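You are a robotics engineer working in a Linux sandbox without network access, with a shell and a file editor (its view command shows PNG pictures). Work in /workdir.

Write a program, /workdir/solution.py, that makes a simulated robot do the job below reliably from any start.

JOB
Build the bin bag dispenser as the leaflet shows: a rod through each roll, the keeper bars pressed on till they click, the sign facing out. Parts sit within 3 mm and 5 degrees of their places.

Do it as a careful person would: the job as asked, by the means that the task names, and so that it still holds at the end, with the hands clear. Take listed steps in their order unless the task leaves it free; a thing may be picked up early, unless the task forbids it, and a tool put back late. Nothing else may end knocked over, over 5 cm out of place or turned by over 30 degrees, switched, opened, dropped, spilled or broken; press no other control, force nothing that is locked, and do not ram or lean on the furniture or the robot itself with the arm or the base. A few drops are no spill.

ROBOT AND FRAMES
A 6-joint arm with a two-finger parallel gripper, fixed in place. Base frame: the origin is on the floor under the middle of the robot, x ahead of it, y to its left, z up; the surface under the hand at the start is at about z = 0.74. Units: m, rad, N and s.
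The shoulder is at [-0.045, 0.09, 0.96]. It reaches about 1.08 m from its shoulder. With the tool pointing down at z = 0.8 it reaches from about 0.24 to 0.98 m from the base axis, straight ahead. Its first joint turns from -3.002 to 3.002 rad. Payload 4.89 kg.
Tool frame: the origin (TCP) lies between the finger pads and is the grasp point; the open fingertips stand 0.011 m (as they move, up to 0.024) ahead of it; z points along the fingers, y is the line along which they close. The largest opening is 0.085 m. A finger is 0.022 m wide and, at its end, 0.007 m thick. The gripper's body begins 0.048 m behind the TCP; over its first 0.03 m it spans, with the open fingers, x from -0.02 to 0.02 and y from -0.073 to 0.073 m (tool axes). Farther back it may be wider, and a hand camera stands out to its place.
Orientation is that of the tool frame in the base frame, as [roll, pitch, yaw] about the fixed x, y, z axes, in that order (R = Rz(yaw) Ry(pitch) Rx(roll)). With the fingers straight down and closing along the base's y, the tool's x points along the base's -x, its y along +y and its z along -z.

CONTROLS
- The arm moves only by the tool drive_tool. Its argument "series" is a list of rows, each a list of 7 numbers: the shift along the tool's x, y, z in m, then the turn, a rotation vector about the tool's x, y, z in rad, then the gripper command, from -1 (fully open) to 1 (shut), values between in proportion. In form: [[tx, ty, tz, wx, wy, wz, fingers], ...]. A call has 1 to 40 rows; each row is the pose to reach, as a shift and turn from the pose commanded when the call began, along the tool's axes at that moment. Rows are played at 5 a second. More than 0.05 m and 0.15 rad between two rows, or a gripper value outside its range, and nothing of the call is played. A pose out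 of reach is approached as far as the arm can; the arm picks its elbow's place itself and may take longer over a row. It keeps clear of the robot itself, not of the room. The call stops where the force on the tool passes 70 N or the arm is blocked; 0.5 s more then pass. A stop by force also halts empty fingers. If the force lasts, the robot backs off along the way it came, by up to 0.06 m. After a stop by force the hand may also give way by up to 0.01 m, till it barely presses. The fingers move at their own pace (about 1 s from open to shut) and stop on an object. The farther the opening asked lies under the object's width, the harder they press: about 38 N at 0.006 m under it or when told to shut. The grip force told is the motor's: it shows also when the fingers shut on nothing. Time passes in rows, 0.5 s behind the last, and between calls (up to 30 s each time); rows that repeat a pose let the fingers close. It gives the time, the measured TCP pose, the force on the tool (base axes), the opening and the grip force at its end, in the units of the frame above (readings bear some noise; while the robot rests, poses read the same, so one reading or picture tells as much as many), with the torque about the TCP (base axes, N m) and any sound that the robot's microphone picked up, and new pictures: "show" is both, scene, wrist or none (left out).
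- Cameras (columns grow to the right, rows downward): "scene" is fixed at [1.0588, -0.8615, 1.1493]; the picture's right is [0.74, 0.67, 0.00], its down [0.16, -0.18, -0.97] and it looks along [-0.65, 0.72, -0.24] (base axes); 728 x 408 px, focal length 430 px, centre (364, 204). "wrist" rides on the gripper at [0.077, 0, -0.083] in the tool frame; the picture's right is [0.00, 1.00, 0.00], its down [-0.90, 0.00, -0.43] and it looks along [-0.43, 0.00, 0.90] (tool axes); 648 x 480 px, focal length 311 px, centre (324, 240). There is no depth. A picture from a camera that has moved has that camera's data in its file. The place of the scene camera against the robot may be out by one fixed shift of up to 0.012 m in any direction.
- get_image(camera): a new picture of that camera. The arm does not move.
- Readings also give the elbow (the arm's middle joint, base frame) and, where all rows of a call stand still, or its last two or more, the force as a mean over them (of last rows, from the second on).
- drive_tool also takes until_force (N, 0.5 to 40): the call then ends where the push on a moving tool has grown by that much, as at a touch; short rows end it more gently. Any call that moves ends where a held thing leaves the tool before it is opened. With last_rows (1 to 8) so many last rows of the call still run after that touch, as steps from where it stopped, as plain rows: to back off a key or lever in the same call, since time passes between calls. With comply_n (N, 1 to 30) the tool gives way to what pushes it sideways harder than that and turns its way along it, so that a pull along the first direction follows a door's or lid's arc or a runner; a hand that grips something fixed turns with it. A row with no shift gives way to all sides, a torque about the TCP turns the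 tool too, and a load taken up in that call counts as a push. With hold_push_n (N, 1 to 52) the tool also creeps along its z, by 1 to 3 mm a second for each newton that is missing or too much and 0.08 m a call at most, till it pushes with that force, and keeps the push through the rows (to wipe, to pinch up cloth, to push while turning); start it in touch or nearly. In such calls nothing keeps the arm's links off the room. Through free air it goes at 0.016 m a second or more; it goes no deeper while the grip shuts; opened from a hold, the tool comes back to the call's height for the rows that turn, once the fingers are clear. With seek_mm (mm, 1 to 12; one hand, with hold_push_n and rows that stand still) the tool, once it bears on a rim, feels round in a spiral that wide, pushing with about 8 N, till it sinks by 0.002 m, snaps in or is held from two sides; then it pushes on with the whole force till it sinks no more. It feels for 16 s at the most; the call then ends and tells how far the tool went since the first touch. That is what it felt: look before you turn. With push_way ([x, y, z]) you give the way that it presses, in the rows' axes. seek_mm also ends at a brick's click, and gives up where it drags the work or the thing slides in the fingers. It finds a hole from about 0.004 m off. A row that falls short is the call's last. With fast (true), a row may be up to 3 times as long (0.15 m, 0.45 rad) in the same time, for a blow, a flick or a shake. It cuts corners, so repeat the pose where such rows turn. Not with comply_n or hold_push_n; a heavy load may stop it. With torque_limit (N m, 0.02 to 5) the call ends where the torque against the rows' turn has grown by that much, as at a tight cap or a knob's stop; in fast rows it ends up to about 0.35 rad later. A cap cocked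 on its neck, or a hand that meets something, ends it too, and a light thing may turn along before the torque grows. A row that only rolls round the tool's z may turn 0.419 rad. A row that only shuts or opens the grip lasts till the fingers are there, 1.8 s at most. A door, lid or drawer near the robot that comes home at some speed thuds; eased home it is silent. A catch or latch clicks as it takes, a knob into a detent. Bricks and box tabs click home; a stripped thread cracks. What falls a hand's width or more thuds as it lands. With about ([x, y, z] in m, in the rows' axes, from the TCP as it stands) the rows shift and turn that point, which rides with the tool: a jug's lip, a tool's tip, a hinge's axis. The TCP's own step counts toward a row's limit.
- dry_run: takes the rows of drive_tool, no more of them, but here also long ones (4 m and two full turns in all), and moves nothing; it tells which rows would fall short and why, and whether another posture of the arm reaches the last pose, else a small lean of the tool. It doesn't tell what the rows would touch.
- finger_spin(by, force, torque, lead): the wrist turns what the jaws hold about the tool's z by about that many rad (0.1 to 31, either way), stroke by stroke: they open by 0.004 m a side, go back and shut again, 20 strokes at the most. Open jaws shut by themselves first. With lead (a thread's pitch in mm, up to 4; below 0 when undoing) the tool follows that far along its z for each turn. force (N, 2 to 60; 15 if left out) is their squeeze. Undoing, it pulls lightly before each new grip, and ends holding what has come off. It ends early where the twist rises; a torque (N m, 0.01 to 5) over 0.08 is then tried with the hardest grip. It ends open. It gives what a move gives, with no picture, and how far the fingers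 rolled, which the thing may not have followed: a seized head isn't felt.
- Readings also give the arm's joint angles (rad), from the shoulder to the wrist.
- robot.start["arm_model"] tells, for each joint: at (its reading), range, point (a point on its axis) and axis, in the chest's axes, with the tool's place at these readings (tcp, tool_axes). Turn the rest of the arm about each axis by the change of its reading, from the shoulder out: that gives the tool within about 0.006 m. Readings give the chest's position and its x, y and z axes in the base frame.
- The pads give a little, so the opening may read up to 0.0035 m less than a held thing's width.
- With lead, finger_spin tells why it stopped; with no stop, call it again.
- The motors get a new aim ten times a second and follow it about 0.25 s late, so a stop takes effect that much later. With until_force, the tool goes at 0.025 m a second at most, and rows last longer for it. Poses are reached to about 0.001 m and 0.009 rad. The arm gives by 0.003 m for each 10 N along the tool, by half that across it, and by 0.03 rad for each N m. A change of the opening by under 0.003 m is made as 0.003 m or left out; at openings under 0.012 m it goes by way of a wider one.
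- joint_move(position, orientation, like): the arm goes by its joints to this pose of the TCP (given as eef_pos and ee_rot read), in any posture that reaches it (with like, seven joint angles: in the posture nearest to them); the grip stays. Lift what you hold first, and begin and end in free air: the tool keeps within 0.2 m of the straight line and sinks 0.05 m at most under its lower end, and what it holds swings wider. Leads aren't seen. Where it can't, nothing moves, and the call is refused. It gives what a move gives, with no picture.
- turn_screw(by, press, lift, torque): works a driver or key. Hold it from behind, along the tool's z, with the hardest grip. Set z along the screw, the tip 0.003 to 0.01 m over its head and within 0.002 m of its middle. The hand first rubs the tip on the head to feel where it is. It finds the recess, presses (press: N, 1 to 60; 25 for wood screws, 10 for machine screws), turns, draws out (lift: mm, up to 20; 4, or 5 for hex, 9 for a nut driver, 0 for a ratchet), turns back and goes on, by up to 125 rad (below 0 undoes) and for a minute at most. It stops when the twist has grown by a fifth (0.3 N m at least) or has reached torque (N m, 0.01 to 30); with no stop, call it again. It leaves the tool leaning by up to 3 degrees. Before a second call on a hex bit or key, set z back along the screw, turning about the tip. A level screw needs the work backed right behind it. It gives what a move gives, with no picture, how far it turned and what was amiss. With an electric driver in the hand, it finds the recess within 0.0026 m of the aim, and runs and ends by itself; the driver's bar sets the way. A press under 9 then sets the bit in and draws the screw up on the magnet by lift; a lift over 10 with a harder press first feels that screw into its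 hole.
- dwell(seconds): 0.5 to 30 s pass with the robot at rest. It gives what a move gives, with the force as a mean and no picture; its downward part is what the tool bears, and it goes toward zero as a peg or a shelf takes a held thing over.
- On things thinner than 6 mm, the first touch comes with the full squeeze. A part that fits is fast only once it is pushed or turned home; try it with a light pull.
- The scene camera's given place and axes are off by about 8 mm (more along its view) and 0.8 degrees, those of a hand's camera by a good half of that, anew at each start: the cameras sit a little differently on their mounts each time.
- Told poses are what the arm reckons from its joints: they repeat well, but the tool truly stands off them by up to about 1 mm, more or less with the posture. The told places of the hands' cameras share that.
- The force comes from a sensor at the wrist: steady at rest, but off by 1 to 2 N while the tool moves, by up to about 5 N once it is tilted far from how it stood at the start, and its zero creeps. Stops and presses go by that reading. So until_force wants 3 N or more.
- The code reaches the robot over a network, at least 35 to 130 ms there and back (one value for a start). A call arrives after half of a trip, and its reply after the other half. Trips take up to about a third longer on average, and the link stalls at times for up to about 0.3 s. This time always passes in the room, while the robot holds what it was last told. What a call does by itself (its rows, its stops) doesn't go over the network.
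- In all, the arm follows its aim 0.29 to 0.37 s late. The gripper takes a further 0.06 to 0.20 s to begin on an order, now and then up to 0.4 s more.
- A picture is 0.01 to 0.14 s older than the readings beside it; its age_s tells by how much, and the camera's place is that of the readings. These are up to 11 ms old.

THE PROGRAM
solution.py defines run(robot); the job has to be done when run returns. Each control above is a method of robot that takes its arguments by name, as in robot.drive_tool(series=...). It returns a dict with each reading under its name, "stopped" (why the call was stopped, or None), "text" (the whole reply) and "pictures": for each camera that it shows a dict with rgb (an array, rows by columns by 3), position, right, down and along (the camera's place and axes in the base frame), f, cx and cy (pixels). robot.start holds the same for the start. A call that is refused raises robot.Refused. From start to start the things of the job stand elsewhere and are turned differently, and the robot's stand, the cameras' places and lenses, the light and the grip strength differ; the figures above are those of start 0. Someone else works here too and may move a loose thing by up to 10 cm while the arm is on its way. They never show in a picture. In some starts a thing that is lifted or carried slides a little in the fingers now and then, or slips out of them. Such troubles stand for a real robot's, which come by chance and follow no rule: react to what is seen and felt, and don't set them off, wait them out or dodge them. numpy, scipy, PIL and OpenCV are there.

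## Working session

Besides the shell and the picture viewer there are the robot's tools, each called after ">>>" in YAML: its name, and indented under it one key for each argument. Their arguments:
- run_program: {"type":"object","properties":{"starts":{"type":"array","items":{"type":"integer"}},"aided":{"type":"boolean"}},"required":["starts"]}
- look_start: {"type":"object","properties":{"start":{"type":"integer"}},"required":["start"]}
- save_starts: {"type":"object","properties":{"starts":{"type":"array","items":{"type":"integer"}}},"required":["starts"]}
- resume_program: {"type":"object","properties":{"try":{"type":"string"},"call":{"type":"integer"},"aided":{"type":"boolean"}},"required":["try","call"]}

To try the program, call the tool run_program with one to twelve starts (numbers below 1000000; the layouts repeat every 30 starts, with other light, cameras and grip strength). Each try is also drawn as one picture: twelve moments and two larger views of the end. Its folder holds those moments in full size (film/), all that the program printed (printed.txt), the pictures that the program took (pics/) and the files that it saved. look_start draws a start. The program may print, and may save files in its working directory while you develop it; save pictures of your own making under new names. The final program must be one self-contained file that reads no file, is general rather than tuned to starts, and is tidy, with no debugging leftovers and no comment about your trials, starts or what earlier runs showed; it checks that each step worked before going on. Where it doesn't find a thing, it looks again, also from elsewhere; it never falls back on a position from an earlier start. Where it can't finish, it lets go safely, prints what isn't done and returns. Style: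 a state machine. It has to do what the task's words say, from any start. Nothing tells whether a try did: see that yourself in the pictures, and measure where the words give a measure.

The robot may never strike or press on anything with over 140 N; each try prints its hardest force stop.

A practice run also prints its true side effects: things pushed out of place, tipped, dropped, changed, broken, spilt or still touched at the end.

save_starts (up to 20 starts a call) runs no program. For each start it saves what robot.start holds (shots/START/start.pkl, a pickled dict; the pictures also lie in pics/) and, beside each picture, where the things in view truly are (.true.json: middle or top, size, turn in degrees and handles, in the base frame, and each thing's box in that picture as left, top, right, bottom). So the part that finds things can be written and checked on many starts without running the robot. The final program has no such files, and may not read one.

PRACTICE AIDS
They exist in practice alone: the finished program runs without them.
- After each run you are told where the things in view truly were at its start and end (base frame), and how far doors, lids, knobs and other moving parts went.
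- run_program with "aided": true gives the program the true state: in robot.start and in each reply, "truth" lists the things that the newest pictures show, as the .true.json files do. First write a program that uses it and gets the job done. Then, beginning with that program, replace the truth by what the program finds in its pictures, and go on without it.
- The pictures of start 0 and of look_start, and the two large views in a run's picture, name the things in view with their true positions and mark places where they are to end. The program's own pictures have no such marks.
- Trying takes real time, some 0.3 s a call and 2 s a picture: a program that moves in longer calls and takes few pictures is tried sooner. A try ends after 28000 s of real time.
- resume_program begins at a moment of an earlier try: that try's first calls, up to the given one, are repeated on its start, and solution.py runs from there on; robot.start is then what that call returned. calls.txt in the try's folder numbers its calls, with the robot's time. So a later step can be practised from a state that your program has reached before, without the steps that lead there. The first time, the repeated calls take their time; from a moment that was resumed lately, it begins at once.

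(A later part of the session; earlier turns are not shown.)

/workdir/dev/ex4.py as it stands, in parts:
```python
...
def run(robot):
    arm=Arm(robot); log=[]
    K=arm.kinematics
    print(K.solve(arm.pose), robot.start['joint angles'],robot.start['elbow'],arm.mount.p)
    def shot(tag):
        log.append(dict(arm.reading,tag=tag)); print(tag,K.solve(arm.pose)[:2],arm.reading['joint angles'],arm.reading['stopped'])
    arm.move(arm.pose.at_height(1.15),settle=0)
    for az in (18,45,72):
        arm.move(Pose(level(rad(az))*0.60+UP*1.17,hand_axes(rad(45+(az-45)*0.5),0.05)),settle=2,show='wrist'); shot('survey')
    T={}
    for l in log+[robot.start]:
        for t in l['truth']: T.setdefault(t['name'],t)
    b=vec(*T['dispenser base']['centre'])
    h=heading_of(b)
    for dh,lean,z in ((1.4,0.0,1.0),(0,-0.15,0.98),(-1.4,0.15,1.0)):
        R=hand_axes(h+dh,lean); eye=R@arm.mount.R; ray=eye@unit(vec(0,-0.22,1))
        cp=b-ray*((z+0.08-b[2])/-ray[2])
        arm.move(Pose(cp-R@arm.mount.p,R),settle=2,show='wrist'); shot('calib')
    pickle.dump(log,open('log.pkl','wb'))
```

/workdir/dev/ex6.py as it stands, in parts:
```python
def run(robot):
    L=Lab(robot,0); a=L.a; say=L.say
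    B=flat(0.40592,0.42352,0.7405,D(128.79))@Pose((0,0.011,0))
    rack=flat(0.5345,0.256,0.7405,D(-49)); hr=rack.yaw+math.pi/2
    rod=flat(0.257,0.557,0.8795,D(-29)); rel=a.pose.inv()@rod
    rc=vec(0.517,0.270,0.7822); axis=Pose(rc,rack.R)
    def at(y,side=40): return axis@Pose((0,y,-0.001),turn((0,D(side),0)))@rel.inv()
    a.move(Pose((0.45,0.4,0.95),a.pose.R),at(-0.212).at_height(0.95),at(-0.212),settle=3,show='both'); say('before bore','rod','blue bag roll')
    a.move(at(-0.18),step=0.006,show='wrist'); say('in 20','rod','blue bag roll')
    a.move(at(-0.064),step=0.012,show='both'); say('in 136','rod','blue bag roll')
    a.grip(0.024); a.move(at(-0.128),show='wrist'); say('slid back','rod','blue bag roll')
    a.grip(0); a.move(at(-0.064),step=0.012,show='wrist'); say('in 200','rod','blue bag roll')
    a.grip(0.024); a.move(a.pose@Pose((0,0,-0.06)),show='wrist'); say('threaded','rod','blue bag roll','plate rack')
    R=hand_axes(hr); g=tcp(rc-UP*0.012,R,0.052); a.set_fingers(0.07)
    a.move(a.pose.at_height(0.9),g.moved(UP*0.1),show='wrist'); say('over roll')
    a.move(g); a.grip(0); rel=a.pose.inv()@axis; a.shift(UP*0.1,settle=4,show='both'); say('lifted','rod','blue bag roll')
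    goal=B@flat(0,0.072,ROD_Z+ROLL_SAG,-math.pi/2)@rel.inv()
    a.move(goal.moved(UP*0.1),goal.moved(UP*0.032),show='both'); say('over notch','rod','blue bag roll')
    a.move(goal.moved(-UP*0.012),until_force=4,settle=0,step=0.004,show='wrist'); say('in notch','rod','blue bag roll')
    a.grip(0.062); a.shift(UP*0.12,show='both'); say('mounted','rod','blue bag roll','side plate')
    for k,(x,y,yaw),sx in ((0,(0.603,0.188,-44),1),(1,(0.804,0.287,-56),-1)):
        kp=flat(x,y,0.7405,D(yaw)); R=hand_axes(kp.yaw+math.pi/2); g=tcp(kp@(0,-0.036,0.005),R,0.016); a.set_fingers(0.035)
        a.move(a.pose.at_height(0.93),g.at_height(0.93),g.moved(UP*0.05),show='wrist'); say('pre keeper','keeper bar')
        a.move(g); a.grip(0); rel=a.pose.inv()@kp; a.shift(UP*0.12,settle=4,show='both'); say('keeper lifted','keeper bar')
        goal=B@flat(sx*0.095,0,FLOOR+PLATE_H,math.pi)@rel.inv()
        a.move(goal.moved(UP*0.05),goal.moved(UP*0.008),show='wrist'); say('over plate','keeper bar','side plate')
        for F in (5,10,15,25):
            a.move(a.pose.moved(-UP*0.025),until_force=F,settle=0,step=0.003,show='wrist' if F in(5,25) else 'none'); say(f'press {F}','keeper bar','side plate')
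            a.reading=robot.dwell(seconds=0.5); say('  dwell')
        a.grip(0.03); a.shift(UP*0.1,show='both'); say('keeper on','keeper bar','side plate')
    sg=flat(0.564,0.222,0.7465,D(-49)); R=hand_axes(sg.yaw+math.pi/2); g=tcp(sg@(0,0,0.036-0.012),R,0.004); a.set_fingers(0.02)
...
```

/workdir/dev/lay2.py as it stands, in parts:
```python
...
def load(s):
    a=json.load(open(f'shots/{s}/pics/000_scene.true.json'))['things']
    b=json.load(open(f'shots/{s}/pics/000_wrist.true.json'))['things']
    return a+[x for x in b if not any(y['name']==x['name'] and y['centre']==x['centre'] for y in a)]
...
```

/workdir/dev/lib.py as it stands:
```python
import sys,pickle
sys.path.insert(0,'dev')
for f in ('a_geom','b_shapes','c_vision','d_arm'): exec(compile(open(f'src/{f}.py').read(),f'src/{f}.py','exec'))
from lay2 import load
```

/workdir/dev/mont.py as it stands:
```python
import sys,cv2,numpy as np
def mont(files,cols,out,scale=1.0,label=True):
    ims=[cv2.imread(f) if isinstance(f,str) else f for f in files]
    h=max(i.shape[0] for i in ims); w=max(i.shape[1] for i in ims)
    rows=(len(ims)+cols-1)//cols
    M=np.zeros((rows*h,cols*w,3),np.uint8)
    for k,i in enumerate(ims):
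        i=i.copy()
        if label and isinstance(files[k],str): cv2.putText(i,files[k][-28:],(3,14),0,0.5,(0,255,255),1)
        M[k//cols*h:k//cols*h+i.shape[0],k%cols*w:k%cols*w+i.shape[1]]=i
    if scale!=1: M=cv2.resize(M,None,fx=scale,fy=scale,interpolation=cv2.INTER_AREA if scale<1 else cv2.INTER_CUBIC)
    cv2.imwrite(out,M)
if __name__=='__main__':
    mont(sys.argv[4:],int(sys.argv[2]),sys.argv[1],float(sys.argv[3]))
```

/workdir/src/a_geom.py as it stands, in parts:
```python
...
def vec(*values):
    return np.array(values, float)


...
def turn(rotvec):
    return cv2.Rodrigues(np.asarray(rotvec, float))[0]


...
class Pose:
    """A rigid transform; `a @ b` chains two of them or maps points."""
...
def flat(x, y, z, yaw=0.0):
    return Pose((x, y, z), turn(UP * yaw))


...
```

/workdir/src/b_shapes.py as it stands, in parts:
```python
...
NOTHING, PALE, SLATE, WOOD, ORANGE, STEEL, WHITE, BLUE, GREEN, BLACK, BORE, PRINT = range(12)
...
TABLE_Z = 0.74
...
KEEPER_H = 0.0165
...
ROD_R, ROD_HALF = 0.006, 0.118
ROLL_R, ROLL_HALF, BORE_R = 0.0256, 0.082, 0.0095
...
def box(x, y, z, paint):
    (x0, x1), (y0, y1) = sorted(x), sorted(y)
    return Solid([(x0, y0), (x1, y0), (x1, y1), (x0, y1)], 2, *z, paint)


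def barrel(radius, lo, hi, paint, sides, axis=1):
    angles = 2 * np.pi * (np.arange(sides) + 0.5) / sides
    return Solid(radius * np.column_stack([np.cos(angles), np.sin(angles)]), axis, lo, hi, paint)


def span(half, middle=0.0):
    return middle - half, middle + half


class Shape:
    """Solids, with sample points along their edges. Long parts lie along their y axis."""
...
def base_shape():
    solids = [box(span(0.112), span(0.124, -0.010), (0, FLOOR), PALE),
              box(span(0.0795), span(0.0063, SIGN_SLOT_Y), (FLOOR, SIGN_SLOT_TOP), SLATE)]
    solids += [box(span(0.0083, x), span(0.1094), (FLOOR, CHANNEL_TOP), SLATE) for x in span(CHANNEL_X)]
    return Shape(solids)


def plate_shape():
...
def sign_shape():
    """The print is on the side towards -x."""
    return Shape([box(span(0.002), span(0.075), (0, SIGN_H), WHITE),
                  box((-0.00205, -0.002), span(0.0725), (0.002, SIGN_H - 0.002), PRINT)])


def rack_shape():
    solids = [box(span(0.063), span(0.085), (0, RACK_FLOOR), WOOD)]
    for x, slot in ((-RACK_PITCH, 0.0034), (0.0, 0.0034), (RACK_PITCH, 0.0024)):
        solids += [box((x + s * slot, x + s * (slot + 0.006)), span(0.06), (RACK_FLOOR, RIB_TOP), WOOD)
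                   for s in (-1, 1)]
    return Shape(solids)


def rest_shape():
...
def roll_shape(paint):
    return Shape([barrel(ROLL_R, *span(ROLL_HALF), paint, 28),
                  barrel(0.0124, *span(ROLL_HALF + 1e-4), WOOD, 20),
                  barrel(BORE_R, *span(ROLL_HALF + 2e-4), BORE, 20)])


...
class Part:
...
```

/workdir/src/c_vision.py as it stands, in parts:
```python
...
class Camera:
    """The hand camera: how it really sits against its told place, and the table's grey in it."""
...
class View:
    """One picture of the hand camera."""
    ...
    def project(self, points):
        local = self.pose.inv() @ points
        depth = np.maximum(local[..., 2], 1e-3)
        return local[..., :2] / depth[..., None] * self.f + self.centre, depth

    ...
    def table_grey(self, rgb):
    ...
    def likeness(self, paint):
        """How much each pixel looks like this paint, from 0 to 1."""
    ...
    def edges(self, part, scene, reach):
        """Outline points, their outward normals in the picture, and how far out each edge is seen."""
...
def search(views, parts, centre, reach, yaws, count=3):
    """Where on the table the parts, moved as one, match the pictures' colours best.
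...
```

```bash
cd /workdir; cat >> dev/lib.py <<'E'
from mont import mont
STARTS=(1,2,5,8,9,13,15,17,19,23,27,28)
def pose_of(l): return Pose(l['eef_pos'],Rotation.from_euler('xyz',l['ee_rot']).as_matrix())
def view_of(l,cam): return View(l['pictures']['wrist'],pose_of(l),l['opening'],cam)
def u8(v): return np.clip(v.rgb[:,:,::-1]*150,0,255).astype(np.uint8)
E
python - <<'E'
exec(open('dev/lib.py').read())
ims=[]
for s in (2,5,9,13,15,19):
    log=pickle.load(open(f'runs/006_start{s}/log.pkl','rb')); cam=Camera()
    v=view_of(log[1],cam); ims.append(u8(v)*v.clear[:,:,None])
    for kinds in ((SLATE,WOOD,ORANGE),(BLUE,GREEN,BLACK),(PALE,BORE,WHITE)):
        ims.append((np.dstack([v.likeness(k) for k in kinds])*255).astype(np.uint8))
mont(ims,4,'v/b.png',0.65)
E
```

```text
(no output)
```

View /workdir/v/b.png

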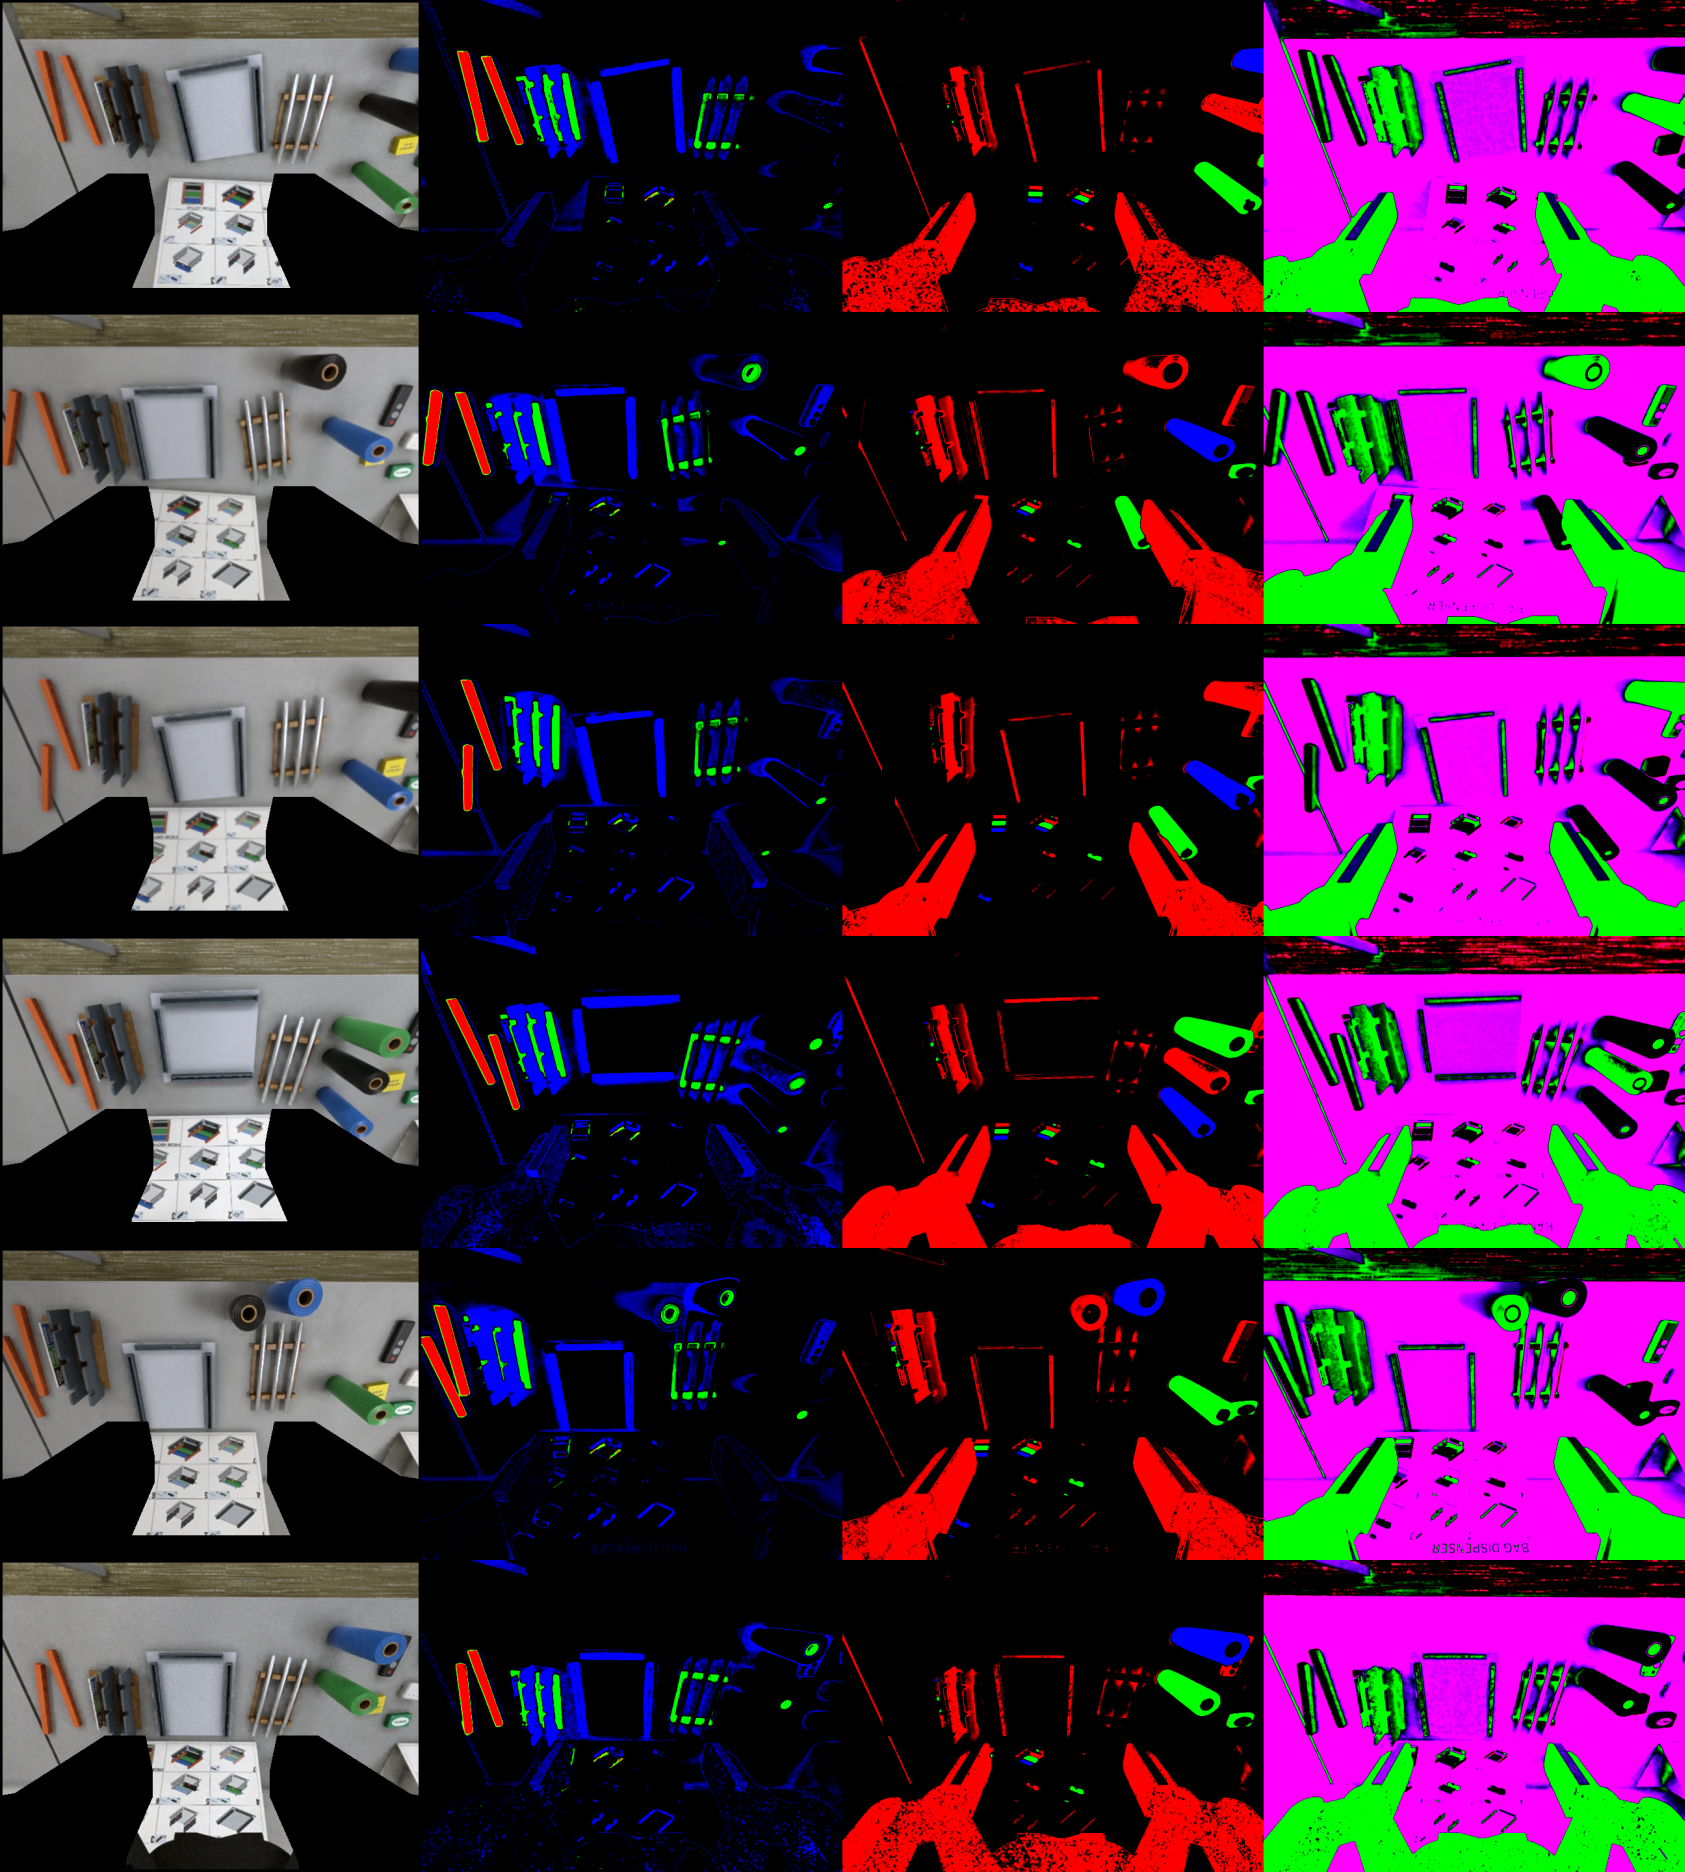

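```bash
cd /workdir; cat >> dev/lib.py <<'E'
def truth_of(s,log):
    T=[]
    for l in log+[{'truth':load(s)}]:
        for t in l['truth']:
            if not any(u['name']==t['name'] and np.linalg.norm(vec(*u['centre'])-t['centre'])<0.01 for u in T): T.append(t)
    return T
def draw(v,scene,parts=None,scale=1):
    im=cv2.resize(u8(v),None,fx=scale,fy=scale,interpolation=cv2.INTER_CUBIC)
    for p in parts or scene:
        pts,across,shift,trust=v.edges(p,scene,3)
        if not len(pts): continue
        for q,sh,t in zip(v.project(pts)[0],shift,trust):
            cv2.circle(im,tuple(int(round((c+0.5)*scale-0.5)) for c in q),0 if scale<2 else 1,(0,255,0) if t>0.3 and abs(sh)<1.3 else (0,0,255),-1)
    return im
E
cat > dev/t1.py <<'E'
exec(open('dev/lib.py').read())
import time
Z=TABLE_Z
keeper=Shape([box(span(0.008),span(0.1095),(0,KEEPER_H),ORANGE)]); rod=Shape([barrel(ROD_R,*span(ROD_HALF),STEEL,16)])
stand=Pose((0,0,Z+ROLL_HALF),turn((math.pi/2,0,0)))
def groups():
    return {'dispenser base':([Part('base',base_shape(),flat(0,0,Z))],360),
 'plate rack':([Part('rack',rack_shape(),flat(0,0,Z))]+[Part('p',plate_shape(),flat(x,0,Z+.006)) for x in(-.045,0)]+[Part('s',sign_shape(),flat(.045,0,Z+.006))],360),
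 'rod rest':([Part('rest',rest_shape(),flat(0,0,Z))]+[Part('r',rod,flat(x,0,Z+.02)) for x in(-.04,0,.04)],180),
 'keeper bar':([Part('k',keeper,flat(0,0,Z))],180),
 **{n+' bag roll':([Part(n,roll_shape(p),stand)],1) for n,p in(('blue',BLUE),('green',GREEN),('black',BLACK))}}
for s in STARTS:
    log=pickle.load(open(f'runs/006_start{s}/log.pkl','rb')); cam=Camera(); T=truth_of(s,log)
    views=[view_of(l,cam) for l in log[:3]]
    row=[];t0=time.time()
    for name,(parts,yaws) in groups().items():
        found=search(views,parts,(0.45,0.45),0.6,np.radians(np.arange(0,yaws,4)),4)
        tt=[vec(*t['centre'][:2]) for t in T if t['name']==name]
        row.append(name[:7]+' '+' '.join('%.2f/%d'%(sc,min([999]+[1000*np.linalg.norm(m.p[:2]-t) for t in tt])) for sc,m in found[:3 if 'keep' in name else 2]))
    print(s,'%.1fs'%(time.time()-t0),' | '.join(row))
E
python dev/t1.py
```

```text
1 4.1s dispens 0.82/5 0.72/41 | plate r 0.61/8 0.55/42 | rod res 0.63/10 0.43/349 | keeper  0.61/36 0.60/12 0.59/9 | blue ba 0.53/10 0.26/95 | green b 0.42/14 0.29/203 | black b 0.54/13 0.46/473
2 4.0s dispens 0.85/17 0.74/49 | plate r 0.62/7 0.56/36 | rod res 0.61/9 0.42/997 | keeper  0.62/5 0.59/0 0.59/35 | blue ba 0.49/12 0.16/467 | green b 0.49/12 0.19/375 | black b 0.58/11 0.40/549
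5 4.1s dispens 0.82/4 0.72/41 | plate r 0.55/7 0.50/46 | rod res 0.65/7 0.44/24 | keeper  0.65/11 0.63/49 0.62/27 | blue ba 0.50/10 0.19/577 | green b 0.40/7 0.21/315 | black b 0.66/4 0.36/387
8 4.1s dispens 0.73/46 0.70/10 | plate r 0.62/1 0.56/37 | rod res 0.56/3 0.43/312 | keeper  0.64/4 0.62/36 0.61/33 | blue ba 0.42/6 0.36/90 | green b 0.51/7 0.20/532 | black b 0.64/928 0.64/892
9 4.1s dispens 0.84/7 0.74/39 | plate r 0.61/3 0.56/32 | rod res 0.65/6 0.44/30 | keeper  0.66/4 0.62/33 0.60/31 | blue ba 0.46/4 0.21/166 | green b 0.42/1 0.17/335 | black b 0.62/3 0.39/537
13 4.0s dispens 0.88/13 0.77/24 | plate r 0.61/6 0.54/37 | rod res 0.62/3 0.43/337 | keeper  0.62/13 0.60/31 0.58/45 | blue ba 0.43/8 0.27/105 | green b 0.54/3 0.31/72 | black b 0.50/5 0.34/495
15 3.3s dispens 0.83/4 0.74/40 | plate r 0.53/45 0.50/7 | rod res 0.60/6 0.45/383 | keeper  0.65/7 0.63/44 0.61/27 | blue ba 0.46/7 0.22/426 | green b 0.52/7 0.26/136 | black b 0.54/8 0.38/343
17 3.5s dispens 0.87/10 0.75/50 | plate r 0.56/7 0.51/37 | rod res 0.58/5 0.45/326 | keeper  0.62/25 0.60/18 0.59/57 | blue ba 0.49/4 0.22/103 | green b 0.40/11 0.28/196 | black b 0.49/4 0.45/549
19 2.9s dispens 0.79/2 0.68/39 | plate r 0.54/10 0.49/26 | rod res 0.53/10 0.45/522 | keeper  0.55/19 0.53/46 0.52/36 | blue ba 0.49/6 0.25/77 | green b 0.39/8 0.25/101 | black b 0.54/27 0.38/532
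23 3.9s dispens 0.81/7 0.70/41 | plate r 0.46/6 0.44/30 | rod res 0.62/7 0.43/319 | keeper  0.56/77 0.54/52 0.54/12 | blue ba 0.44/7 0.33/124 | green b 0.46/12 0.24/461 | black b 0.61/4 0.38/431
27 3.8s dispens 0.83/13 0.71/25 | plate r 0.61/5 0.56/28 | rod res 0.58/10 0.42/918 | keeper  0.64/8 0.61/31 0.58/70 | blue ba 0.16/343 0.15/314 | green b 0.53/10 0.21/486 | black b 0.60/961 0.59/924
28 4.0s dispens 0.83/10 0.73/46 | plate r 0.56/3 0.52/44 | rod res 0.68/1 0.45/325 | keeper  0.66/3 0.62/39 0.61/4 | blue ba 0.51/2 0.21/461 | green b 0.45/6 0.28/491 | black b 0.37/415 0.37/388
```

```bash
cd /workdir; python - <<'E'
exec(open('dev/lib.py').read())
log=pickle.load(open('runs/008_start0/log.pkl','rb')); l7=pickle.load(open('runs/007_start0/log.pkl','rb'))
ims=[cv2.resize(np.clip(l['pictures']['wrist']['rgb'][90:480,250:430,::-1]*1.6,0,255).astype(np.uint8),None,fx=2.2,fy=2.2,interpolation=cv2.INTER_CUBIC) for l in (l7[7],log[0],log[1],log[2],log[3])]
mont(ims,5,'v/b.png')
E
```

```text
(no output)
```

View /workdir/v/b.png

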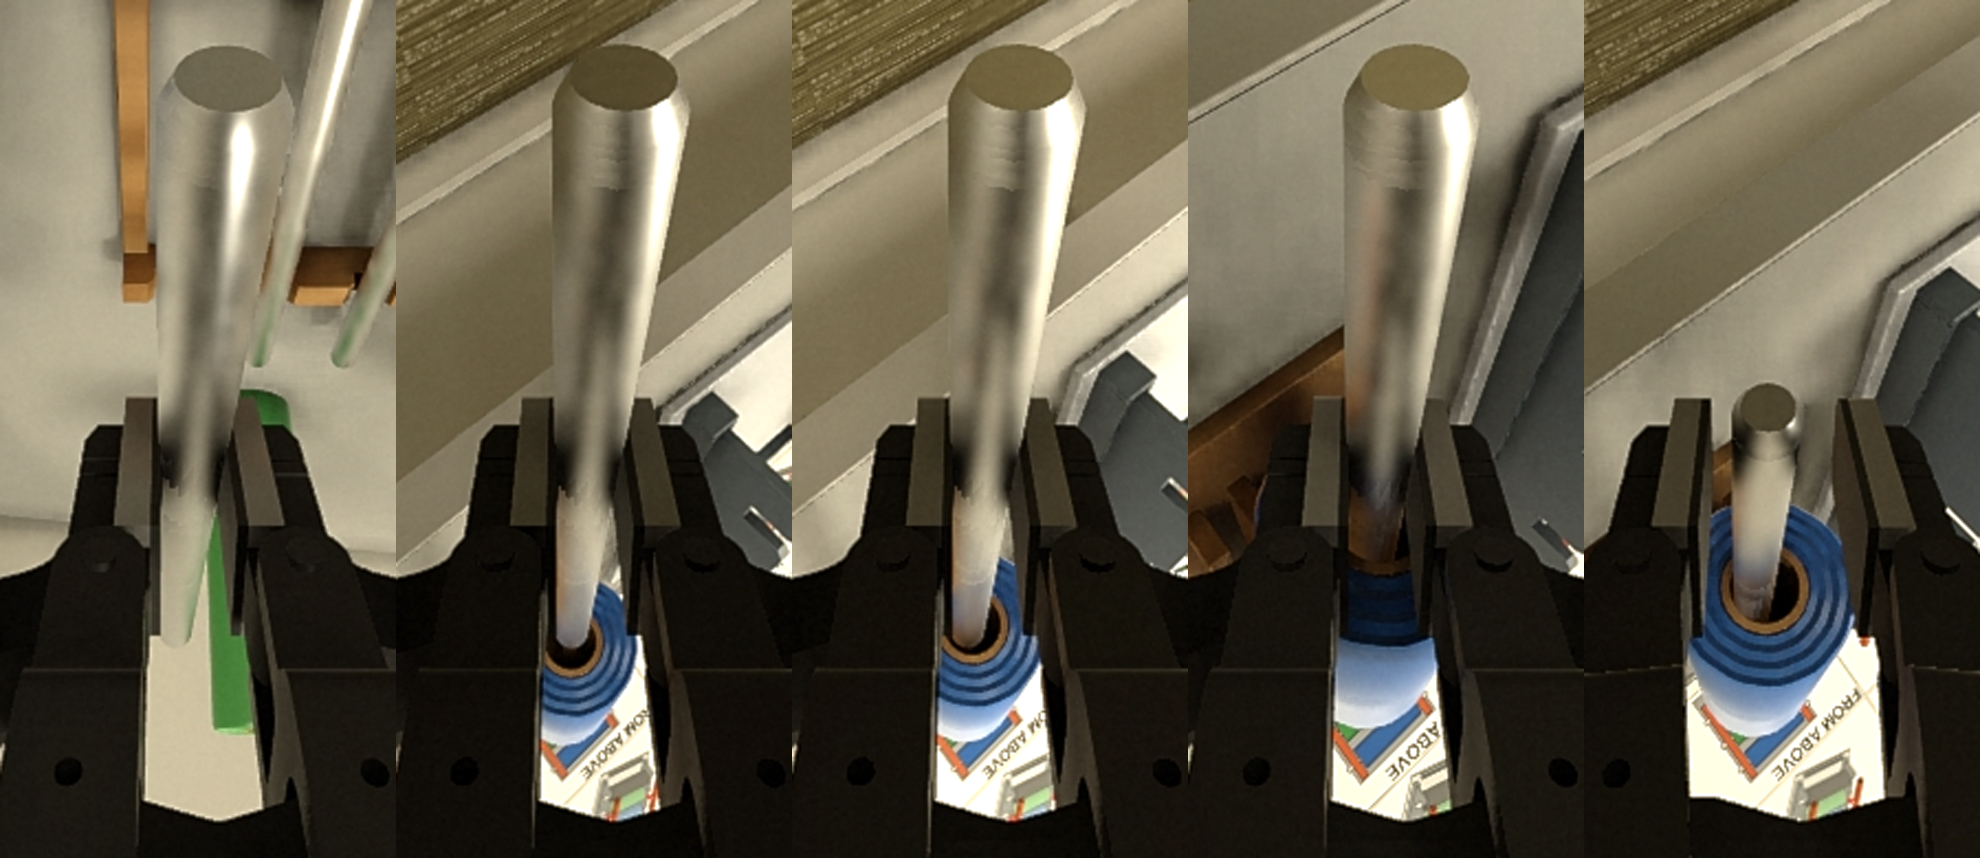

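```bash
cd /workdir; python - <<'E'
exec(open('dev/lib.py').read())
for run in ('008_start0','006_start9','006_start19'):
    log=pickle.load(open(f'runs/{run}/log.pkl','rb')); cam=Camera()
    v=view_of(log[-1],cam); cam.grey=v.table_grey(np.asarray(log[-1]['pictures']['wrist']['rgb'],np.float32))
    for l in log:
        v=view_of(l,cam); raw=np.asarray(l['pictures']['wrist']['rgb'],np.float32)
        o=raw[cv2.erode(v.likeness(ORANGE),np.ones((3,3)))>0.9]
        print(l['tag'][:10].ljust(10),v.table_grey(raw).round(), 'mean',raw.mean().round(),'orange',np.percentile(o,80,axis=0).round() if len(o)>30 else '', l['pictures']['wrist'].get('age_s'))
E
```

```text
before bor [141. 133. 112.] mean 61.0 orange  0.045
in 20      [155. 147. 124.] mean 69.0 orange  0.038
in 136     [114. 107.  92.] mean 64.0 orange [91. 40. 17.] 0.045
slid back  [137. 130. 111.] mean 64.0 orange  0.042
in 200     [110. 104.  89.] mean 65.0 orange [95. 42. 17.] 0.018
threaded   [115. 109.  92.] mean 67.0 orange [151.  74.  35.] 0.025
over roll  [124. 117. 100.] mean 84.0 orange [168.  81.  38.] 0.022
lifted     [120. 113.  97.] mean 79.0 orange [150.  73.  34.] 0.048
over notch [122. 116. 102.] mean 69.0 orange  0.02
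in notch   [131. 125. 110.] mean 75.0 orange  0.016
mounted    [135. 129. 112.] mean 87.0 orange  0.033
pre keeper [126. 119. 101.] mean 81.0 orange [166.  79.  35.] 0.034
keeper lif [121. 115.  97.] mean 78.0 orange [157.  74.  31.] 0.037
over plate [122. 116. 100.] mean 82.0 orange [176.  86.  41.] 0.019
press 5    [122. 116. 100.] mean 81.0 orange [177.  86.  41.] 0.04
press 25   [125. 119. 103.] mean 84.0 orange [182.  89.  42.] 0.028
keeper on  [122. 116.  99.] mean 83.0 orange [173.  84.  40.] 0.019
pre keeper [127. 120. 102.] mean 91.0 orange [164.  78.  33.] 0.024
keeper lif [119. 113.  96.] mean 84.0 orange [148.  69.  29.] 0.017
over plate [127. 120. 103.] mean 77.0 orange [166.  79.  36.] 0.044
press 5    [126. 119. 102.] mean 76.0 orange [164.  79.  35.] 0.023
press 25   [128. 121. 104.] mean 77.0 orange [168.  81.  36.] 0.043
keeper on  [117. 110.  94.] mean 78.0 orange [157.  75.  34.] 0.034
pre sign   [125. 118. 100.] mean 76.0 orange [95. 42. 19.] 0.024
sign lifte [122. 115.  98.] mean 84.0 orange [139.  69.  32.] 0.027
over slot  [121. 115.  99.] mean 83.0 orange [163.  83.  45.] 0.041
sign in    [123. 117. 101.] mean 84.0 orange [163.  83.  45.] 0.046
sign in    [127. 121. 104.] mean 88.0 orange [161.  81.  41.] 0.028
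done       [135. 128. 115.] mean 90.0 orange [169.  85.  45.] 0.046
survey     [129. 121. 104.] mean 98.0 orange [163.  77.  34.] 0.038
survey     [136. 129. 112.] mean 101.0 orange [159.  75.  34.] 0.029
survey     [126. 120. 104.] mean 93.0 orange  0.02
calib      [131. 124. 108.] mean 95.0 orange [136.  59.  28.] 0.045
calib      [131. 125. 108.] mean 96.0 orange [130.  57.  29.] 0.052
calib      [125. 118. 103.] mean 93.0 orange [130.  63.  30.] 0.023
survey     [110. 108.  94.] mean 75.0 orange [139.  70.  33.] 0.026
survey     [103. 102.  88.] mean 72.0 orange [135.  67.  29.] 0.019
survey     [106. 105.  92.] mean 72.0 orange  0.043
calib      [108. 107.  94.] mean 75.0 orange [121.  55.  26.] 0.027
calib      [98. 96. 84.] mean 68.0 orange [121.  58.  25.] 0.023
calib      [109. 108.  94.] mean 74.0 orange [127.  65.  32.] 0.041
```

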